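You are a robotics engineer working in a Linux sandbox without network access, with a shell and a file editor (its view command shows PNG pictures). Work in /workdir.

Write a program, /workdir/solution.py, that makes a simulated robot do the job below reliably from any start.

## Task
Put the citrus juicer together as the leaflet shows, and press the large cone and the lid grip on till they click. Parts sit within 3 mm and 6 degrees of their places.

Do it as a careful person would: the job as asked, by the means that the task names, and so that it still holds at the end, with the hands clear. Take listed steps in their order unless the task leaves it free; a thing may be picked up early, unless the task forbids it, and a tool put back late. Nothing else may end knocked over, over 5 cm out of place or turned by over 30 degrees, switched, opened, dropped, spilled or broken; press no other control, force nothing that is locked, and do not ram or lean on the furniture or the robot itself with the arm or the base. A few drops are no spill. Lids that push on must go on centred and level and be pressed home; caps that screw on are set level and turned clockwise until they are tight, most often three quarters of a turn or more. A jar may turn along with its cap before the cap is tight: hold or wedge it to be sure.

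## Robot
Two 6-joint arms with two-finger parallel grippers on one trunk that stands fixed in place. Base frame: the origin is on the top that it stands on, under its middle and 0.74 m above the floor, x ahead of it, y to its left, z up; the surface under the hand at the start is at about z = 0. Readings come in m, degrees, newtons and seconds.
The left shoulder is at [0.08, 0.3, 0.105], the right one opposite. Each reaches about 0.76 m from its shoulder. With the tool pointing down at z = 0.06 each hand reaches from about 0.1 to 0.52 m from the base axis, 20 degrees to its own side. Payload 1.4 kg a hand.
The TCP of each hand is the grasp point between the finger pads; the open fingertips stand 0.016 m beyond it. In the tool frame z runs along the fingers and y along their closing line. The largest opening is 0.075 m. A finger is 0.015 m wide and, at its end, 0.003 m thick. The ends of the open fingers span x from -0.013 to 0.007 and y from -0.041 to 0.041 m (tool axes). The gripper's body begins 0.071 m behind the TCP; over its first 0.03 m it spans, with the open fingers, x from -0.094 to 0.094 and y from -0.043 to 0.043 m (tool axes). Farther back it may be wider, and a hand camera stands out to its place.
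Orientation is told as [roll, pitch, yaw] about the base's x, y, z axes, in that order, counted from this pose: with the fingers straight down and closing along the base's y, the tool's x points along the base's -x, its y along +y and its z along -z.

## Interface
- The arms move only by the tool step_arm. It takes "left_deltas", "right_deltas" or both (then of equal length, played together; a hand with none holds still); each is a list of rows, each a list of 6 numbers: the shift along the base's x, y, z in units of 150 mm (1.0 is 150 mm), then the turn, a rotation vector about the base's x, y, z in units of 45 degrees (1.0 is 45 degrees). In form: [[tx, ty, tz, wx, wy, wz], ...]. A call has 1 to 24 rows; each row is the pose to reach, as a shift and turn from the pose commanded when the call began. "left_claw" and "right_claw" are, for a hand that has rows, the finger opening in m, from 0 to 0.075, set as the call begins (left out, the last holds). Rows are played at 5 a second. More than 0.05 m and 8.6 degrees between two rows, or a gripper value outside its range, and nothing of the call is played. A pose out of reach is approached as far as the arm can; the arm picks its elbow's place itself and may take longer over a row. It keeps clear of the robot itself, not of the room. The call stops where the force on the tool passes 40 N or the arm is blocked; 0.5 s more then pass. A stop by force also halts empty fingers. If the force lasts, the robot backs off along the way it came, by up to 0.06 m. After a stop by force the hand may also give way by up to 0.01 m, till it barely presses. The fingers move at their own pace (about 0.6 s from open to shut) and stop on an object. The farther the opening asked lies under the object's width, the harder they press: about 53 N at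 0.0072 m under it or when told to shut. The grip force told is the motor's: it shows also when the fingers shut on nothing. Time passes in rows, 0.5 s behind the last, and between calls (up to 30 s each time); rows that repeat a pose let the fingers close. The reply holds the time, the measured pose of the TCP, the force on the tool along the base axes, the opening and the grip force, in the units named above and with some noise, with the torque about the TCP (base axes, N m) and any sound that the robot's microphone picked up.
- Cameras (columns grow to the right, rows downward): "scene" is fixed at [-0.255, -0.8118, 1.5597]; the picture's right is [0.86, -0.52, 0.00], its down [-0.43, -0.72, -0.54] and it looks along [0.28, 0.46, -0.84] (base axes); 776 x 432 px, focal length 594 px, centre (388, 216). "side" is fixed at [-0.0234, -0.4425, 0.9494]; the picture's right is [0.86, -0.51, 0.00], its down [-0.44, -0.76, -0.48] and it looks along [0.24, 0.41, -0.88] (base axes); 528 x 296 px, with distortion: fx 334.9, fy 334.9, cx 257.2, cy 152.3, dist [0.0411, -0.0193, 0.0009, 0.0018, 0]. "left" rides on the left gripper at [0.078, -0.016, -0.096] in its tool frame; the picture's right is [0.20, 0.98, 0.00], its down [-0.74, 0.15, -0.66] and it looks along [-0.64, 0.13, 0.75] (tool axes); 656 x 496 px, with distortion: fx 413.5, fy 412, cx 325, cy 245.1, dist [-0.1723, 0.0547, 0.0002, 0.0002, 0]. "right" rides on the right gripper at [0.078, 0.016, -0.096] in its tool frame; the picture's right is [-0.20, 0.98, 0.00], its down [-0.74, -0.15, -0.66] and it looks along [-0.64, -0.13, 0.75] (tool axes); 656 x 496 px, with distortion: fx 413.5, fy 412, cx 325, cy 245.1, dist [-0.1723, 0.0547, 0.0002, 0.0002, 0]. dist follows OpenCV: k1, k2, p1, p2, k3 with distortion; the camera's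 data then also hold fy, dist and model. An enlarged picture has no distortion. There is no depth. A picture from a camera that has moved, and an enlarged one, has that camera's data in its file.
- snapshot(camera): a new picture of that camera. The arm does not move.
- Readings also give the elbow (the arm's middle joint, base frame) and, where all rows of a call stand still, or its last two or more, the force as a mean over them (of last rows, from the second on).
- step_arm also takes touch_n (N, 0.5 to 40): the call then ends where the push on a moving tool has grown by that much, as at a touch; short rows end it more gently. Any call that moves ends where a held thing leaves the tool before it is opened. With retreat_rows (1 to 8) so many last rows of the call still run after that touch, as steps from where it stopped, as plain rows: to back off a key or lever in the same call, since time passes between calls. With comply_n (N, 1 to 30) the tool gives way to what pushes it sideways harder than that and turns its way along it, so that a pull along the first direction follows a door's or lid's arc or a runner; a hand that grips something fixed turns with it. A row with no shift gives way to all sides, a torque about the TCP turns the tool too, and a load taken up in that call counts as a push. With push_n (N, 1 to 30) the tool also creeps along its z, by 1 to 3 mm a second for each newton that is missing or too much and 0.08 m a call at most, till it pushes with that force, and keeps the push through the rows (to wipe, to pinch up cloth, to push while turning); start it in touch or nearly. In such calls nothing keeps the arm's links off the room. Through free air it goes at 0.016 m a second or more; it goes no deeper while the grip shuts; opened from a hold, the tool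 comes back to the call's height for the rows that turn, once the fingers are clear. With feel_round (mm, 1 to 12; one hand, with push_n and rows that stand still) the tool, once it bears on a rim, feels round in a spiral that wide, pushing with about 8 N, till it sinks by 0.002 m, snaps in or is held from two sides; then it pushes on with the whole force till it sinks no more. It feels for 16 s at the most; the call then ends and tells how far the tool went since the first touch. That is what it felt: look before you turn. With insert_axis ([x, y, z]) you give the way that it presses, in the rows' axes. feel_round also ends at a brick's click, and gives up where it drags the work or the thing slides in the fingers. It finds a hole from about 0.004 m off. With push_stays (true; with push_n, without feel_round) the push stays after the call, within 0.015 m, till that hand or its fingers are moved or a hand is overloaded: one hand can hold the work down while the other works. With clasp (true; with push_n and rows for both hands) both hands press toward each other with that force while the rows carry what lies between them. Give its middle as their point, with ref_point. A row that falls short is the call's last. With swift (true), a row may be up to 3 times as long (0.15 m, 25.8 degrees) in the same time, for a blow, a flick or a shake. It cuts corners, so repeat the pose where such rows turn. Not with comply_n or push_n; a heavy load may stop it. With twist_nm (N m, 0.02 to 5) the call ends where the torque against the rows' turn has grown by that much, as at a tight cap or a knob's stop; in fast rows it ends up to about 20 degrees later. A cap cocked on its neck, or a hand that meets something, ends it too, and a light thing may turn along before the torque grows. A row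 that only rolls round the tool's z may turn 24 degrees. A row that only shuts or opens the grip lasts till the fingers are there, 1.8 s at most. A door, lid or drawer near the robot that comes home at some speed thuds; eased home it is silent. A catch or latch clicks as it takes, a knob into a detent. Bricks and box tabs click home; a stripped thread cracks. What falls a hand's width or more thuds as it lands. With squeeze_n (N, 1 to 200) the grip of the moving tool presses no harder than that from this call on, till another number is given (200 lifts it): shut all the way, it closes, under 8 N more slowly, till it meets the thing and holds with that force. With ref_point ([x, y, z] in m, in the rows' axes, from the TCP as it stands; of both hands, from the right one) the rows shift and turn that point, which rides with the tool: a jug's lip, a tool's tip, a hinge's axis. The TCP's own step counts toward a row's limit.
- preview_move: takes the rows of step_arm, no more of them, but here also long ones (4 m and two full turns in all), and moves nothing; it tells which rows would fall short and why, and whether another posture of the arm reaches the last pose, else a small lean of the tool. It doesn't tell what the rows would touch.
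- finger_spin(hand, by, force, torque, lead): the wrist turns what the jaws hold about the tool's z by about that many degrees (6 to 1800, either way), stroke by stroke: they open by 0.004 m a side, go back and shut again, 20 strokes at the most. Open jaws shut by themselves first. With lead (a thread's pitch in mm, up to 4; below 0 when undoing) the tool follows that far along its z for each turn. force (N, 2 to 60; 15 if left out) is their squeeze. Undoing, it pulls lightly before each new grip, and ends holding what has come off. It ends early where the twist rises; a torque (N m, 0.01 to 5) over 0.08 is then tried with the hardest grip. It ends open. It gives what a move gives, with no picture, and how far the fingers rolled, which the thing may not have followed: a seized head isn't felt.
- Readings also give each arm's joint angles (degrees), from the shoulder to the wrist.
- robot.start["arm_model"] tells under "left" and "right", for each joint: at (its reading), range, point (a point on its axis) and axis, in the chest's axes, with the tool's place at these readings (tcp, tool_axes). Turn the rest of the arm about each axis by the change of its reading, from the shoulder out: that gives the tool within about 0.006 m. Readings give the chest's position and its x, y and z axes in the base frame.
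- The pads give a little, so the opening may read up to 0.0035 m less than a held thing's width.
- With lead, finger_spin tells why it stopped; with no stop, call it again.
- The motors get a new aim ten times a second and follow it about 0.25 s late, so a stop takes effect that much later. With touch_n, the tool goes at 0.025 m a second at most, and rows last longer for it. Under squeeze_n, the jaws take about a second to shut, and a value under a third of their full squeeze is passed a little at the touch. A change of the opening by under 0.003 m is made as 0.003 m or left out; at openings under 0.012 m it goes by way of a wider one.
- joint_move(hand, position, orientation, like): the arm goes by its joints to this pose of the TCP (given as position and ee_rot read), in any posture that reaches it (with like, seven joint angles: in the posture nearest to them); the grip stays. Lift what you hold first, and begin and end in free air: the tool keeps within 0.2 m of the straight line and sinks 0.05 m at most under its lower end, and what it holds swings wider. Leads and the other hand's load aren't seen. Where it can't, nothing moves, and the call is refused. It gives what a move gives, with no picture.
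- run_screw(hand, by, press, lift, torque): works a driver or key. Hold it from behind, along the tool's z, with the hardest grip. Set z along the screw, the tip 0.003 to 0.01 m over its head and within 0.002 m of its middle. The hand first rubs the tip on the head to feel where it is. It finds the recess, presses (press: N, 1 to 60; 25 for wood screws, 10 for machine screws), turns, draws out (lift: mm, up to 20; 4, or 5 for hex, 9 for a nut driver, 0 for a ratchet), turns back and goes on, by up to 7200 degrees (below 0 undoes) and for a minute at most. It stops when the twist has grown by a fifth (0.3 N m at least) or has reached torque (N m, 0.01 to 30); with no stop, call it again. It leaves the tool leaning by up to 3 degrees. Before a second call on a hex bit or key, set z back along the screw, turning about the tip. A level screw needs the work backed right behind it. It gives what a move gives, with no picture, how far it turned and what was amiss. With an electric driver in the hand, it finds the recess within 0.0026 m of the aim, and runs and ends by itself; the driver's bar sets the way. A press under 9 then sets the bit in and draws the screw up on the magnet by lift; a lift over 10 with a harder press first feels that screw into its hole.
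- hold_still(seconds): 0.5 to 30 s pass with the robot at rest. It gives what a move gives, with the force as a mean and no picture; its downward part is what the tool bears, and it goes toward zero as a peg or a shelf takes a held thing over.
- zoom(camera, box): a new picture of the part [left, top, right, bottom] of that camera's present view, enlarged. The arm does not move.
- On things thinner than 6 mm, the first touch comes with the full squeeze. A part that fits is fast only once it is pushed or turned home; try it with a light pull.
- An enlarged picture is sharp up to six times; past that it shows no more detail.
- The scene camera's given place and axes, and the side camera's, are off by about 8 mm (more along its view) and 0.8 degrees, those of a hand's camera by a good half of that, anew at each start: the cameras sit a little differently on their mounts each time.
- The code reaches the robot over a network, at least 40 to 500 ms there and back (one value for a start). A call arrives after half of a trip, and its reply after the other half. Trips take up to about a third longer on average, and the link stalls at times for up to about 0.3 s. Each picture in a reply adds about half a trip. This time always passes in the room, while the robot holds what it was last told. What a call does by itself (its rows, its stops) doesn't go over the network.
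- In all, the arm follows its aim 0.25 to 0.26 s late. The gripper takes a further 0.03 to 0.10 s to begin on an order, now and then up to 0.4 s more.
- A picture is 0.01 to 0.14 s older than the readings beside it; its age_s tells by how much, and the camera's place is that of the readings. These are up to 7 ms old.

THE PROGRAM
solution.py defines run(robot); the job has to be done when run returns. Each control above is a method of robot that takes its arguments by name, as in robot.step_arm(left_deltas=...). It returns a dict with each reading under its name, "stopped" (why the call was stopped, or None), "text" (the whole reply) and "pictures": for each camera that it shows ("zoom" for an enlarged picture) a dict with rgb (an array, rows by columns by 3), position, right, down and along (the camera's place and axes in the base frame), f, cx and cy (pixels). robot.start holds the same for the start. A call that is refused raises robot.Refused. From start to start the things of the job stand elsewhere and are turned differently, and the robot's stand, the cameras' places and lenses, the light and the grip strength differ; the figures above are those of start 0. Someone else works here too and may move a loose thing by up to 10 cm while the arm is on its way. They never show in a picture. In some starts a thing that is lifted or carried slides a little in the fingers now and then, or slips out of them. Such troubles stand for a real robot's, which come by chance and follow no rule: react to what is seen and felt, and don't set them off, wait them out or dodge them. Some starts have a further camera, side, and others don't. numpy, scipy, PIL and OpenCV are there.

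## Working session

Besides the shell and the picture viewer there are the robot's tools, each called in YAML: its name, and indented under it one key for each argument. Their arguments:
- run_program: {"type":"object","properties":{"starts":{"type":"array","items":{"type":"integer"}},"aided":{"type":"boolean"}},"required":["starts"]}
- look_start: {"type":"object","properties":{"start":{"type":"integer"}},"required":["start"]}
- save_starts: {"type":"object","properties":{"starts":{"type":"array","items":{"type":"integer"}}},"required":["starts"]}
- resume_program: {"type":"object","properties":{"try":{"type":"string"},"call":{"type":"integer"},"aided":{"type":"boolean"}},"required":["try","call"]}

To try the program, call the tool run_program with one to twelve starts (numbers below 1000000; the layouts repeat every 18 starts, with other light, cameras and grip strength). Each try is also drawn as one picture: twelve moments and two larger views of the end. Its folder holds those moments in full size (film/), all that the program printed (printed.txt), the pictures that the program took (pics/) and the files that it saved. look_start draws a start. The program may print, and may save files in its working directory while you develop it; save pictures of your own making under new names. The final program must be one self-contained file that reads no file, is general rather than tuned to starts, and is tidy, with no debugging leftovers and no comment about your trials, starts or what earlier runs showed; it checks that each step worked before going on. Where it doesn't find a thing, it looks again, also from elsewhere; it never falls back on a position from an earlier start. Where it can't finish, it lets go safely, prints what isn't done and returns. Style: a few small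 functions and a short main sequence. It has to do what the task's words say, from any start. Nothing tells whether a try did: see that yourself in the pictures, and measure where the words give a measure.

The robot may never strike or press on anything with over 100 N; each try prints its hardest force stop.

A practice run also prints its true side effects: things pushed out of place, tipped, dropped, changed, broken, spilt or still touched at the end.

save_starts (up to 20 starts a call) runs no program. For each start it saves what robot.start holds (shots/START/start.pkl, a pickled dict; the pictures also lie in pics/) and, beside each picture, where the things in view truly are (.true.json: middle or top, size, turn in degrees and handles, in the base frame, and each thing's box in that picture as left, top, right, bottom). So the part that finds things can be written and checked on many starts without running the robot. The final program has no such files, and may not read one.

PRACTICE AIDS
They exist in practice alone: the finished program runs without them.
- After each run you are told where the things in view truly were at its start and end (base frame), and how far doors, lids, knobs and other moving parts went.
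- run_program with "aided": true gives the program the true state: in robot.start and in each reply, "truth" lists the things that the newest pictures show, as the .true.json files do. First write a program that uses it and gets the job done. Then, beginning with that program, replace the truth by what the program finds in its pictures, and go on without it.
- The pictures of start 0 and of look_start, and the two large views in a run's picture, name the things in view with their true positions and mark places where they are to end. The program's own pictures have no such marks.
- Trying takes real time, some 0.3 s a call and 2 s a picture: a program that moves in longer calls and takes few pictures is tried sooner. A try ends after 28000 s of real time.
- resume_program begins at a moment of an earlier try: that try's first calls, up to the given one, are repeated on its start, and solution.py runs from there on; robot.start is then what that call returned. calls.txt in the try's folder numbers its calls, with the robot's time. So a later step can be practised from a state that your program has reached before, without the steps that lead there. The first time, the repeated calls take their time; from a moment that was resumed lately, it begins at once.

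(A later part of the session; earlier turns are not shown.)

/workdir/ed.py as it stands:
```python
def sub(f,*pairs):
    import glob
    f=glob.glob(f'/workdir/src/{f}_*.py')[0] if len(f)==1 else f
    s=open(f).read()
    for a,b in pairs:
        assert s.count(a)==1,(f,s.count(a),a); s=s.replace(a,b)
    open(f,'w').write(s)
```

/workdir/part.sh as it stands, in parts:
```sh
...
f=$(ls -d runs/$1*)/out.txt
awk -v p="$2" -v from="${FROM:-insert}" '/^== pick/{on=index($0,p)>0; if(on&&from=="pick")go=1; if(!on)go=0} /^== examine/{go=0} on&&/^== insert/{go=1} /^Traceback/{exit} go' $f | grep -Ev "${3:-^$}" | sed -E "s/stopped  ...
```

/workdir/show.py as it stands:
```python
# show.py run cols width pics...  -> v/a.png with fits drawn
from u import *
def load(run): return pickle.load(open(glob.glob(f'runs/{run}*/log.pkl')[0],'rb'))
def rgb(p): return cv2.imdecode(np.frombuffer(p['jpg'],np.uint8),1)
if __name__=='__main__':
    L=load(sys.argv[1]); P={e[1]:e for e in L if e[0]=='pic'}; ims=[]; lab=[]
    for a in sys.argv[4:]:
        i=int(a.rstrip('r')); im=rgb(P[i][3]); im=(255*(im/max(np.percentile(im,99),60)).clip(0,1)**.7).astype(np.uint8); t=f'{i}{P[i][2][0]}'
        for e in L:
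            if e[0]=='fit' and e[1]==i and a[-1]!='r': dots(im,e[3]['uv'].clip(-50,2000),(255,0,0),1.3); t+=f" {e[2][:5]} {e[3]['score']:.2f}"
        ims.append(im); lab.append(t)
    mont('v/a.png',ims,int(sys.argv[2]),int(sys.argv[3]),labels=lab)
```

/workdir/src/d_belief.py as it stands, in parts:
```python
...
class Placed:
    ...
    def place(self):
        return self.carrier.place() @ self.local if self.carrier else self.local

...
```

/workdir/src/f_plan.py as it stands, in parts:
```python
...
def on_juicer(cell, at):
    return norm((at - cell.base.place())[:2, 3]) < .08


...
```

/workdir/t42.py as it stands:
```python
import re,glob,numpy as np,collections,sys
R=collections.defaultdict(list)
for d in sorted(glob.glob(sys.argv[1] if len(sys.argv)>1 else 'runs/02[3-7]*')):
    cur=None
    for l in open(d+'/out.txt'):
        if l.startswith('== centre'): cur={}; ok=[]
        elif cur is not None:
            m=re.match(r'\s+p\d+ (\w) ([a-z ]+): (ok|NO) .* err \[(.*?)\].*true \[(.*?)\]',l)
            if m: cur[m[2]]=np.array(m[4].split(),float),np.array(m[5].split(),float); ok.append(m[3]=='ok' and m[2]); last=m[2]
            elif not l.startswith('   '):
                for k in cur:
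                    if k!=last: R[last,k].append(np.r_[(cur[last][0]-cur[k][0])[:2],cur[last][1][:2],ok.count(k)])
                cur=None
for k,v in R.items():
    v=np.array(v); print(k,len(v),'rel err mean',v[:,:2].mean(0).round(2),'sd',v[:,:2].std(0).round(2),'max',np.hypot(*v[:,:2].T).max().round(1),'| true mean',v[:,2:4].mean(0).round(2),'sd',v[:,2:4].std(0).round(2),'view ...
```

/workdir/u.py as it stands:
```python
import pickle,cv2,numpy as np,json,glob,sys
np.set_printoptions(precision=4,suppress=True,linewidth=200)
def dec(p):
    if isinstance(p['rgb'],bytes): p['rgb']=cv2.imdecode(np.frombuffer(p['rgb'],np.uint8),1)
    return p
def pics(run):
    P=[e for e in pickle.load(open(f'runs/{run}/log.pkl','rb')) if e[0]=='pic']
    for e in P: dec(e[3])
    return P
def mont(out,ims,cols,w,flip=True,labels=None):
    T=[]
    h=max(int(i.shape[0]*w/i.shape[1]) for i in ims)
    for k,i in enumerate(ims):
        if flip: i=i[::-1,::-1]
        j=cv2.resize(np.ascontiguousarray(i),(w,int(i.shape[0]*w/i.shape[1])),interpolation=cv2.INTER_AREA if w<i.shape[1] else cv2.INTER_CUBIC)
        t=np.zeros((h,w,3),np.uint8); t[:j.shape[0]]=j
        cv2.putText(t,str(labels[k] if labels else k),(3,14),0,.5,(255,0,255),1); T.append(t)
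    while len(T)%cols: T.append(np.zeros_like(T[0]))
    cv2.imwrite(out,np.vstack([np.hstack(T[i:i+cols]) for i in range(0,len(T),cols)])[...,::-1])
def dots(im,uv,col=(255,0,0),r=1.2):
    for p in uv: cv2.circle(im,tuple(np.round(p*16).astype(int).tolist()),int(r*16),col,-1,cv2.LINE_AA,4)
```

```bash
cd /workdir; tail -14 runs/028_start161/out.txt | cut -c1-170; python t42.py 'runs/028*'; for s in 161 126; do awk '/== plan small cone/{f=1} /== centre/&&f{g=1} g' runs/028_start$s/out.txt | grep -v "^  *File\|Traceback" | sed -E "s/\. /  /g; s/ +/ /g; s/\[ /[/g; s/ \]/]/g; s/ n[0-9]+ inn/ inn/; s/ sd [0-9.]+//" | awk '/== release/{h=1} /== press/{h=0} !h' | cut -c1-130 | head -34; done
```

```text
  File "solution.py", line 1623, in advance
    return insert(arm) if station is None else lay_down(arm, station)
           ~~~~~~^^^^^
  File "solution.py", line 1697, in new
    r = old(*a, **k)
  File "solution.py", line 1593, in insert
    centre(arm)
    ~~~~~~^^^^^
  File "solution.py", line 1697, in new
    r = old(*a, **k)
  File "solution.py", line 1548, in centre
    watcher.eye.look(*[cell.base] * part.clicked, *marks)
                      ~~~~~~~~~~~~^~~~~~~~~~~~~~
TypeError: can't multiply sequence by non-int of type 'numpy.bool'
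('shaft', 'base') 12 rel err mean [0.22 0.41] sd [0.36 0.5 ] max 1.6 | true mean [-0.17 -0.25] sd [0.37 0.43] views 2.0
('jug', 'base') 12 rel err mean [0.26 0.57] sd [0.68 0.69] max 1.7 | true mean [-0.26  0.1 ] sd [0.69 0.5 ] views 2.0
('collar', 'base') 12 rel err mean [0.56 0.32] sd [0.41 0.44] max 1.4 | true mean [-0.75  0.17] sd [0.83 0.55] views 2.0
('strainer', 'base') 12 rel err mean [0.78 0.11] sd [0.86 0.55] max 2.3 | true mean [-0.33  0.  ] sd [0.75 0.58] views 1.6
('pulp disc', 'strainer') 12 rel err mean [-0.1  -0.06] sd [0.32 0.37] max 0.8 | true mean [-0.42 -0.33] sd [0.86 0.75] views 2.0
('small cone', 'strainer') 12 rel err mean [ 0.48 -0.  ] sd [0.69 0.41] max 1.7 | true mean [-1.25  0.17] sd [0.83 0.69] views 2.0
== centre left
 p139 l strainer: ok 0.75 inn [0.6 0.2 0.2] 0.1 err [-0.6 1.7 0.8] tilt 0.1/0 true [-2 0 119.5]
 p139 l small cone: ok 0.72 inn [-0 -0.1 0.6] 0.0 err [-0.6 1.5 0.8] tilt 0.7/1 true [-3 0 139.6]
 p140 r strainer: ok 0.67 inn [-0.6 -0.3 0.7] 0.2 err [-0.5 1.7 0.7] tilt 0.1/0 true [-2 0 119.5]
 p140 r small cone: ok 0.71 inn [-0 -0.1 0.7] 0.1 err [-0.7 1.7 0.9] tilt 0.8/1 true [-3 0 139.6]
== press left
#386 t825 l n5 [395.8 12.2 159.1] F [0 0 12] w 57.0 load [-2.1 1.9 139.2] [0.7 -0.4] 
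#387 t826 l n3 [394.4 12.2 157.7] F [0 1 17] w 57.0 load [-3.5 1.9 137.7] [0.8 -0.6] 
#388 t827 l n3 [393.2 13.5 153.9] F [0 1 20] w 57.0 load [-5 3.2 133.9] [1.4 -0.9] ['heard: snap']
#389 t830 l n8 [396.7 10.9 161] F [0 0 2] w 57.0 load [-0.9 0.4 141.2] [0.1 -0] 
== centre left
#390 t835 r n18 [333.1 -144.2 205.2] F [-3 -1 -3] w 75.1 
#391 t839 r n17 [381.2 -196 195.5] F [0 0 0] w 75.1 
 p157 r base: ok 0.62 inn [1 -0.6 -1.5] 0.9 err [-2.6 1.2 0.5] tilt 0.2/0 true [0 0 0.]
 p157 r strainer: ok 0.61 inn [0.3 0.7 -4.5] 0.8 err [-0.9 0.2 0.8] tilt 0.4/0 true [-2 0 119.5]
 p157 r large cone: ok 0.65 inn [0.7 0 -0.1] 0.4 err [0.1 0.9 -0.5] tilt 0.1/0 true [-4 1 142.3]
#393 t845 r n16 [288.4 -118.5 199.7] F [3 1 3] w 75.1 
#394 t849 r n16 [234.6 -67.8 229.5] F [0 0 1] w 75.1 
 p158 r base: ok 0.63 inn [-0.7 1.2 0.5] 0.3 err [-2.6 1.1 0.6] tilt 0.2/0 true [0 0 0.]
 p158 r strainer: ok 0.57 inn [1.9 -1.1 1.9] 0.3 err [-0.8 2 0.3] tilt 0.3/0 true [-2 0 119.5]
 p158 r large cone: ok 0.55 inn [0.8 -0.3 0.6] 0.4 err [-0.1 1.2 -0.7] tilt 0.0/0 true [-4 1 142.3]
 p159 l strainer: ok 0.75 inn [-0.1 -0.4 -0.3] 0.3 err [-1 1.8 0.3] tilt 0.2/0 true [-2 0 119.5]
 p159 l large cone: ok 0.73 inn [0 0.1 0.4] 0.3 err [-0.1 0.6 0.1] tilt 0.0/0 true [-4 1 142.3]
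 try: _run(robot)
 ~~~~^^^^^^^
 persist(cell, advance, lambda: part in cell.stack)
 ~~~~~~~^^^^^^^^^^^^^^^^^^^^^^^^^^^^^^^^^^^^^^^^^^^
 step(cell)
 ~~~~^^^^^^
 return insert(arm) if station is None else lay_down(arm, station)
 ~~~~~~^^^^^
 r = old(*a, **k)
 centre(arm)
 ~~~~~~^^^^^
== centre left
 p146 l strainer: ok 0.73 inn [-0.3 0.5 -0.3] 0.2 err [-3.4 3 0.1] tilt 0.3/0 true [-1 0 119.5]
 p146 l small cone: ok 0.79 inn [-0 -0 0.5] 0.1 err [-3 2.5 0.1] tilt 0.1/0 true [-2 -1 139.6]
 p147 r strainer: ok 0.62 inn [-0.5 -0.3 0.4] 0.1 err [-3.3 3 0] tilt 0.3/0 true [-1 0 119.5]
 p147 r small cone: ok 0.74 inn [0.1 -0.1 0.3] 0.2 err [-3.2 2.7 0.2] tilt 0.2/0 true [-2 -1 139.6]
#366 t846 l n6 [390.7 2.9 162.1] F [-1 1 -2] w 39.6 load [-0.4 -0.8 139.4] [-0.4 -0.4] 
 p148 l strainer: ok 0.73 inn [-0.2 0.1 -0.5] 0.2 err [-3.3 3 0] tilt 0.3/0 true [-1 0 119.5]
 p148 l small cone: ok 0.76 inn [-0 -0 0.6] 0.1 err [-3 2.7 0] tilt 0.3/1 true [-2 -1 139.6]
 p149 r strainer: ok 0.65 inn [0.1 -0.3 0.3] 0.1 err [-3.3 3 0] tilt 0.3/0 true [-1 0 119.5]
 p149 r small cone: ok 0.74 inn [0.4 0.1 0.3] 0.3 err [-3.1 2.8 0.2] tilt 0.4/1 true [-2 -1 139.6]
#369 t850 l n6 [390.8 3.4 162.1] F [0 2 -2] w 39.6 load [-0.3 -0.2 139.5] [-0.6 -0.5] 
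 p150 l strainer: ok 0.73 inn [-0.1 0.2 -0.6] 0.1 err [-3.3 3 0] tilt 0.3/0 true [-1 0 119.5]
 p150 l small cone: ok 0.78 inn [-0 -0.1 0.7] 0.1 err [-2.9 2.2 0.2] tilt 0.5/1 true [-2 0 139.6]
 p151 r strainer: ok 0.63 inn [-0 -0.2 0.3] 0.1 err [-3.3 3 0] tilt 0.3/0 true [-1 0 119.5]
 p151 r small cone: ok 0.76 inn [0.2 0.1 0.3] 0.2 err [-3 3.3 0.3] tilt 0.5/1 true [-2 -1 139.6]
== press left
#420 t965 l n5 [388.7 5.9 159.1] F [1 0 15] w 56.9 load [-1.5 0.3 140.3] [-0 -0.3] 
#421 t967 l n3 [387.9 7.7 156.8] F [1 -1 18] w 56.9 load [-2.4 2.4 137.9] [0.4 -0.8] ['heard: snap']
#422 t969 l n6 [389.5 5.7 160.7] F [0 0 2] w 56.9 load [-0.6 0.1 142] [-0.2 0.1] 
== centre left
#423 t974 r n19 [330.1 -169.2 227.9] F [2 0 1] w 75.0 
 p168 r base: ok 0.62 inn [0.2 -1 -2] 0.8 err [-4.6 2.8 -0.2] tilt 0.3/0 true [0 0 0.]
 p168 r strainer: ok 0.65 inn [1.9 -0.3 0.8] 0.1 err [-3.6 4 -0.1] tilt 0.3/0 true [-2 0 119.5]
 p168 r large cone: ok 0.65 inn [2.1 0.4 -0.2] 0.4 err [-3.1 3.8 -0.1] tilt 0.3/0 true [-3 0 142.3]
#425 t982 r n23 [227.5 -73.7 229] F [1 0 -1] w 75.0 
 p169 r base: ok 0.63 inn [-0.9 0.7 -0.9] 0.3 err [-4.5 2.8 -0.2] tilt 0.3/0 true [0 0 0.]
 p169 r strainer: ok 0.63 inn [-0.3 0.3 0.5] 0.0 err [-3.2 3.5 0] tilt 0.3/0 true [-2 0 119.5]
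 p169 r large cone: ok 0.57 inn [-0.2 0.3 0.9] 0.2 err [-3 3.8 0.1] tilt 0.2/0 true [-3 0 142.3]
 p170 l strainer: ok 0.70 inn [0.2 0.6 -0.5] 0.1 err [-3.1 3.6 0.1] tilt 0.3/0 true [-2 0 119.5]
 p170 l large cone: ok 0.74 inn [0 -0.1 0.7] 0.3 err [-3.3 3 0.3] tilt 0.2/0 true [-3 0 142.3]
 try: _run(robot)
 ~~~~^^^^^^^
 persist(cell, advance, lambda: part in cell.stack)
 ~~~~~~~^^^^^^^^^^^^^^^^^^^^^^^^^^^^^^^^^^^^^^^^^^^
```

```bash
cd /workdir && python - <<'E'
from ed import sub
sub('f',("arm.load.clicked = on_juicer(self, arm.load.place())","arm.load.clicked = bool(on_juicer(self, arm.load.place()))"))
E
grep -h -A7 "heard: snap" runs/028*/out.txt >/dev/null; for f in runs/028*/out.txt; do awk '/heard: snap/{f=1} f&&/ (base|strainer|large cone): /' $f | tail -5 | head -3 | sed -E 's/.* err \[([^]]*)\].*/\1/' | tr '\n' ' ' | awk -v f=$f '{printf "%s stra %.1f %.1f %.1f cone %.1f %.1f %.1f\n",f,$4-$1,$5-$2,$6-$3,$7-$1,$8-$2,$9-$3}'; done | cut -c6-; python show.py 028_start161 2 760 157 158
```

```text
028_start126/out.txt stra 1.3 0.7 0.2 cone 1.5 1.0 0.3
028_start142/out.txt stra 2.2 0.6 0.1 cone -0.5 -1.3 -0.3
028_start144/out.txt stra 0.1 1.0 0.0 cone 0.0 0.0 0.5
028_start147/out.txt stra 1.8 0.0 0.0 cone 0.5 0.0 -2.0
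028_start148/out.txt stra 0.6 0.5 0.4 cone 1.8 0.7 -1.3
028_start149/out.txt stra 0.2 1.5 0.5 cone 0.7 1.7 0.0
028_start150/out.txt stra 1.5 0.7 -0.1 cone 0.8 2.4 -1.6
028_start152/out.txt stra 0.4 1.2 0.5 cone -0.7 0.2 0.7
028_start154/out.txt stra 2.0 0.6 -0.4 cone 1.5 1.0 -2.4
028_start155/out.txt stra 1.6 0.9 0.0 cone 1.4 0.6 0.1
028_start158/out.txt stra 1.1 1.0 0.0 cone 1.3 2.1 -0.3
028_start161/out.txt stra 1.8 0.9 -0.3 cone 2.5 0.1 -1.3
```

View /workdir/v/a.png

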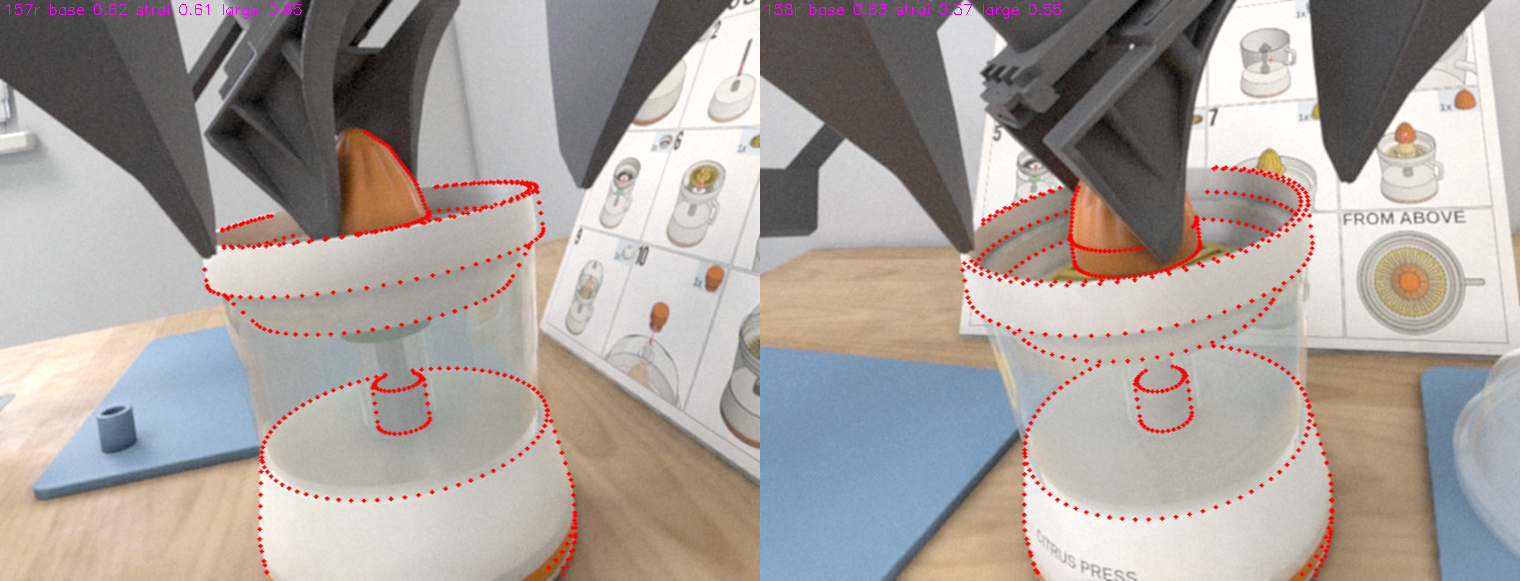

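```bash
cd /workdir && ls && wc -l src/*.py && cat mk.sh
```

```text
a.txt
at.sh
b.txt
cal.pkl
dev.py
devfoot.py
e1.py
e2.py
e3.py
e4.py
e5.py
e6.py
ed.py
finger.pkl
finger2.pkl
fr.py
fr2.py
gaps.py
hand.py
kin.py
lg.sh
mk.sh
mont.py
mv.py
off.py
off2.py
part.sh
pics
runs
shapes0.py
shots
show.py
sm.py
solution.py
src
src_old1
src_old2
src_old3
src_old4
src_old5
src_old6
src_old7
st1.py
start0
t1.py
t10.py
t11.py
t12.py
t13.py
t14.py
t15.py
t16.py
t17.py
t18.py
t19.py
t2.py
t20.py
t21.py
t3.py
t30.py
t31.py
t32.py
t32a.txt
t32b.txt
t33.py
t34.py
t35.py
t36.py
t37.py
t38.py
t39.py
t4.py
t40.py
t41.py
t42.py
t43.py
t5.py
t6.py
t7.py
t8.py
t9.py
tr.py
u.py
v
vis.py
x1.py
x2.py
x3.py
x4.py
x5.py
  238 src/a_geometry.py
   70 src/b_parts.py
  174 src/c_vision.py
  205 src/d_belief.py
  218 src/e_arm.py
  284 src/f_plan.py
  184 src/g_search.py
  304 src/h_job.py
 1677 total
#!/bin/sh
# mk.sh [final]: build solution.py from src/
cd /workdir; cat src/[a-h]_*.py > solution.py; [ "$1" = final ] || cat devfoot.py $1 >> solution.py; python -m pyflakes solution.py 2>/dev/null | head; python -c "import ast;ast.parse(open('solution.py').read())"
```

```bash
cd /workdir && cat src/h_*.py
```

```text
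# ---------------------------------------------------------------- taking and laying down

def follow(arm, part):
    """Look at a part on the way to it, and make sure that it is still there."""
    before = part.middle()
    if not arm.eye.look(part, reach=.03):
        part.forget()
        raise Setback(f'the {part.name} is not where it was')
    if norm(part.middle() - before) > .02:
        raise Setback(f'the {part.name} has been moved')


def pick(arm, part, tool):
    """Take a part with the tool at this pose, and lift it."""
    cell, high = arm.cell, rise(arm.cell, part, part.place())
    tips = min(apply(tool @ at, finger.corners)[:, 2].min() for finger, at in arm.solids(span(part))[:2])
    grasp = inv(part.place()) @ raised(tool, max(lowest(part, part.place()) + .001 - tips, 0))
    park(cell.other(arm))
    travel(arm, arm.solve(raised(tool, high))[0], span(part))
    follow(arm, part)
    arm.settle(raised(part.place() @ grasp, high - .012), .003)
    follow(arm, part)
    arm.glide(raised(part.place() @ grasp, .005))
    arm.eye.look(part)
    if arm.settle(part.place() @ grasp, .001) > .005:
        arm.glide(raised(arm.place(), high), free=False)
        raise Setback(f'something keeps the fingers from the {part.name}')
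    arm.grip(0)
    if abs(arm.opening + .001 - part.design.pinch[2]) > .004:
        raise Setback(f'the fingers missed the {part.name}')
    if lowest(part, part.place()) < .02:
        cell.spots.append(part.middle() * [1, 1, 0])
        cell.front = max(cell.front, part.middle()[0] + part.shape.radius)
    part.hand_to(arm)
    arm.load = part
    part.unsettle(.002, 2 * DEG)
    arm.glide(raised(arm.place(), high))
    arm.eye.look(part, reach=.01)


def holding(arm, at, turn=0., keyed=False):
    """The tool pose that has the load's foot and axis as in this pose. About that axis the load is turned
    from how it is now: by an angle, or till its hexagon is keyed to the pose's."""
    now = arm.load.place()
    now = changed(now, np.r_[(at - now)[:3, 3], turn_between(now[:3, 2], at[:3, 2])])
    if keyed:
        turn = (change(now, at)[3:] @ at[:3, 2] + 30 * DEG) % (60 * DEG) - 30 * DEG
    return now @ pose(Z * turn) @ inv(arm.load.local)


def carry(arm, at, least=0.):
    """Bring the load over a pose. Tells whether the arm, as it holds it, can put it there."""
    (rating,), (tool,) = ratings(arm, arm.load, at, inv(arm.load.local)[None])
    if rating > least:
        travel(arm, arm.solve(raised(tool, rise(arm.cell, arm.load, at)))[0])
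    return rating > least


def release(arm, carrier):
    """Let go of the load, and draw the hand up."""
    part = arm.load
    arm.relax()
    part.hand_to(carrier)
    arm.load = None
    arm.grip(span(part))
    part.unsettle(.002, 2 * DEG)
    arm.glide(raised(arm.place(), rise(arm.cell, part, part.place())))


def lay_down(arm, wished=None):
    """Put the load on the table: near the wished pose, or without one upright if that can be done."""
    part = arm.load
    if wished is None:
        places = stations(arm, part, [0, 20 * DEG, *part.shape.tilts(), 45 * DEG, 135 * DEG])
    else:
        hinge = unit(np.cross(Z, wished[:3, 2]))
        places = [changed(changed(wished, np.r_[0, 0, 0, hinge * tip * DEG]), np.r_[0, 0, 0, Z * turn * DEG])
                  for turn, tip in itertools.product((0, 8, -8, 16, -16), (0, 15, -15))]
    for least, at in itertools.product((.15, 0), places):
        at = raised(at, BOARD - lowest(part, at))
        if carry(arm, at, least):
            arm.eye.look(part, reach=.01)
            arm.settle(holding(arm, raised(at, .006)), .003)
            arm.glide(holding(arm, raised(at, -.003)), .003, free=False)
            return release(arm, None)
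    raise Setback(f'there is no place to put the {part.name} down')


# ---------------------------------------------------------------- putting a part on

def level(cell, part):
    """How high a part's foot is over the base's."""
    return (inv(cell.base.place()) @ part.place())[2, 3]


def misfit(cell, part):
    """How far a part's rim is above its place, or half of how far it is off its axis."""
    at = inv(on_axis(cell, part)) @ part.place()
    return max(norm(at[:2, 3]) / 2, at[2, 3] + part.shape.radius * angle_between(at[:3, 2], Z))


def watch(cell, part):
    """Measure a part and its guide with both cameras. Tells whether one of them shows the part."""
    guides = dict.fromkeys([cell.stack[-1], cell.guide(part, level(cell, part))])
    return any([arm.eye.look(*guides, part, reach=.005) for arm in cell.arms])


def seated(cell, part):
    """Whether a part that stands free on the juicer is home."""
    shown = watch(cell, part)
    return part.clicked if part.design.click else shown and misfit(cell, part) < .005


def line_up(arm, height, lead):
    """Hold the load a little above a height, where a nod of the shoulder brings it to its axis, shifted by lead."""
    for gap, within in ((.006, .001), (.005, .0005)):
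        arm.load.unsettle(.001, DEG)
        watch(arm.cell, arm.load)
        goal = pose(shift=lead) @ holding(arm, on_axis(arm.cell, arm.load, height), keyed=arm.load.shape.keyed)
        _, axes, points = arm.posture(arm.joints)
        nod = axes[1] * gap / np.cross(axes[1], goal[:3, 3] - points[1])[2]
        arm.settle(changed(goal, np.r_[0, 0, 0, nod], points[1]), within, arm.load.local[:3, 3])


def sink(arm, lead, turn):
    """Lower the load along its axis as far as it goes easily, turning it first. Tells whether it is well in."""
    cell, part, before, drift = arm.cell, arm.load, np.inf, np.zeros(3)
    while part.design.seat + .001 < level(cell, part) < before - .004:
        before = level(cell, part)
        at = pose(shift=lead) @ on_axis(cell, part, max(before - .014, part.design.seat - .003))
        goal = pose(shift=-drift) @ holding(arm, at, turn)
        joints, leeway = arm.solve(goal, near=True)
        if turn and (leeway < 2 * DEG or Room(arm, cell.stack, [part]).gaps(joints, arm.opening).min() < .005):
            return False
        arm.glide(goal, .004, free=False)
        turn, drift = 0., .7 * drift + .4 * (part.place() - at)[:3, 3] * [1, 1, 0]
    return level(cell, part) < part.design.seat + .01


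def lower(arm, height, lead):
    """Lower the load through a height. A hexagon that does not go in is turned to and fro till it does."""
    part = arm.load
    arm.nudge(part.place()[:3, 3], Z * (height - .005 - level(arm.cell, part)), *NOD)
    for turn in [0] + part.design.hexagon * ([10] * 4 + [-10] * 8):
        if sink(arm, lead, turn * DEG):
            break


def press(arm):
    """Press the load down, harder and harder, till it clicks."""
    part, tool = arm.load, arm.place()
    for force in range(10, 49, 4):
        with contextlib.suppress(Setback):
            arm.bear_down(raised(tool, arm.place()[2, 3] - tool[2, 3]), force)
        if not arm.load:
            raise Setback(f'the {part.name} slipped out')
        if part.clicked:
            break
    arm.relax()


def centre(arm):
    """Bring the load, within its play, onto the base's axis. Pressing may have dragged the whole
    stack, so after a click the base is first looked at from two sides."""
    cell, part, watcher = arm.cell, arm.load, arm.cell.other(arm)
    marks = list(dict.fromkeys([marker(cell), part]))
    if part.clicked:
        marks[0].unsettle(.002, .3 * DEG)
        for aside in (60 * DEG, -60 * DEG):
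            view_from(watcher, np.vstack([cell.base.sample(), part.sample()]), cell.base,
                      slope=25 * DEG, distance=.35, aside=aside)
            watcher.eye.look(cell.base, *marks)
    for gain in (1, 1.5, 2, 2):
        arm.eye.look(*marks)
        watcher.eye.look(*[cell.base] * part.clicked, *marks)
        foot = part.place()[:3, 3]
        shift = apply(cell.base.place(), Z * level(cell, part)) - foot
        if not .0008 < norm(shift) < .006:
            break
        arm.nudge(foot, unit(shift) * min(gain * norm(shift), .004), *FLEX)
        part.unsettle(.0005, .3 * DEG)
        if part.clicked:
            marks[0].unsettle(.0005, .1 * DEG)


def hover(arm):
    """Hold the load over the juicer, with the other arm's camera on both, and see that its host is in order."""
    cell, part, watcher = arm.cell, arm.load, arm.cell.other(arm)
    host = cell.guide(part, part.design.entry)
    for _ in range(3):
        if not carry(arm, on_axis(cell, part)):
            raise Setback(f'the {part.name} has turned in the fingers')
        view_from(watcher, np.vstack([part.sample(), host.sample()]), part, slope=25 * DEG, distance=.3)
        if not has_moved(watcher):
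            break
    if host in cell.stack:
        host.unsettle(.002, 2 * DEG)
    part.unsettle(.004, 5 * DEG)
    watch(cell, part)
    if host is cell.stack[-1] and misfit(cell, host) > .007:
        cell.stack.pop()
        raise Setback(f'the {host.name} has left its seat')


def insert(arm):
    """Put the load onto the juicer. Where it meets an edge, the soft wrist lets it slide the way that
    the fingers lean, so it is aimed a little short of the middle."""
    cell, part, design = arm.cell, arm.load, arm.load.design
    hover(arm)
    height = design.entry
    for short in (.001, .003, .001, .004):
        lead = -short * arm.place()[:3, 2] * [1, 1, 0]
        line_up(arm, height, lead)
        lower(arm, height, lead)
        part.unsettle(.001, DEG)
        watch(cell, part)
        if design.click and not part.clicked and level(cell, part) < design.seat + .008:
            press(arm)
        if part.clicked if design.click else misfit(cell, part) < .004:
            centre(arm)
            break
        height = np.clip(level(cell, part), design.seat + .007, design.entry)
    else:
        if level(cell, part) > design.seat + .01:
            arm.glide(raised(arm.place(), rise(cell, part, part.place())), free=False)
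            raise Setback(f'the {part.name} does not go on')
    release(arm, cell.base)
    if not seated(cell, part):
        raise Setback(f'the {part.name} does not sit right')
    cell.stack.append(part)


# ---------------------------------------------------------------- the job

TRIES = 10


def advance(cell):
    """Bring the next part to its place, or to a pose on the table from which it gets there."""
    part = cell.steps[len(cell.stack) - 1]
    if part.carrier is cell.base:
        inspect(cell, part.sample(), part, slope=30 * DEG)
        if seated(cell, part):
            return cell.stack.append(part)
    seek(cell, [part])
    if part.carrier is None:
        examine(cell, part)
    arm, tool, station = plan(cell, part)
    pick(arm, part, tool)
    return insert(arm) if station is None else lay_down(arm, station)


def recover(cell):
    """Free the hands after a setback."""
    for arm in cell.arms:
        with contextlib.suppress(Setback):
            if arm.load and arm.load.clicked:
                release(arm, cell.base)
            elif arm.load:
                lay_down(arm)
            elif arm.squeezes:
                arm.grip(arm.opening + .02)
                arm.glide(raised(arm.place(), .03), free=False)


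def review(cell):
    """See that the parts that were clicked on are still in their places."""
    for part in cell.steps:
        eyes = (inspect(cell, part.sample(), part, slope=slope * DEG) for slope in (25, 45))
        if part.clicked and not any(eye.look(part, reach=.015) for eye in eyes):
            cell.stack.remove(part)
            raise Setback(f'the {part.name} has left its place')


def persist(cell, step, done):
    """Repeat a step till it is done. After each setback there is more whim in its choices."""
    cell.whim = 0.
    for _ in range(TRIES):
        try:
            step(cell)
        except Setback as setback:
            print(f'{setback}; trying again')
            cell.whim = min(cell.whim + .1, .4)
            recover(cell)
        if done():
            return
    raise Setback('giving up')


def run(robot):
    cell = Cell(robot)
    with contextlib.suppress(Setback):
        wake(cell)
    try:
        persist(cell, survey, lambda: cell.shaft.known and cell.handle.known)
        for part in cell.steps:
            persist(cell, advance, lambda: part in cell.stack)
        review(cell)
    except Setback as setback:
        print(f'{setback}. Not in place:', ', '.join(part.name for part in cell.steps if part not in cell.stack))
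        recover(cell)
    for arm in cell.arms:
        with contextlib.suppress(Setback):
            park(arm)
```

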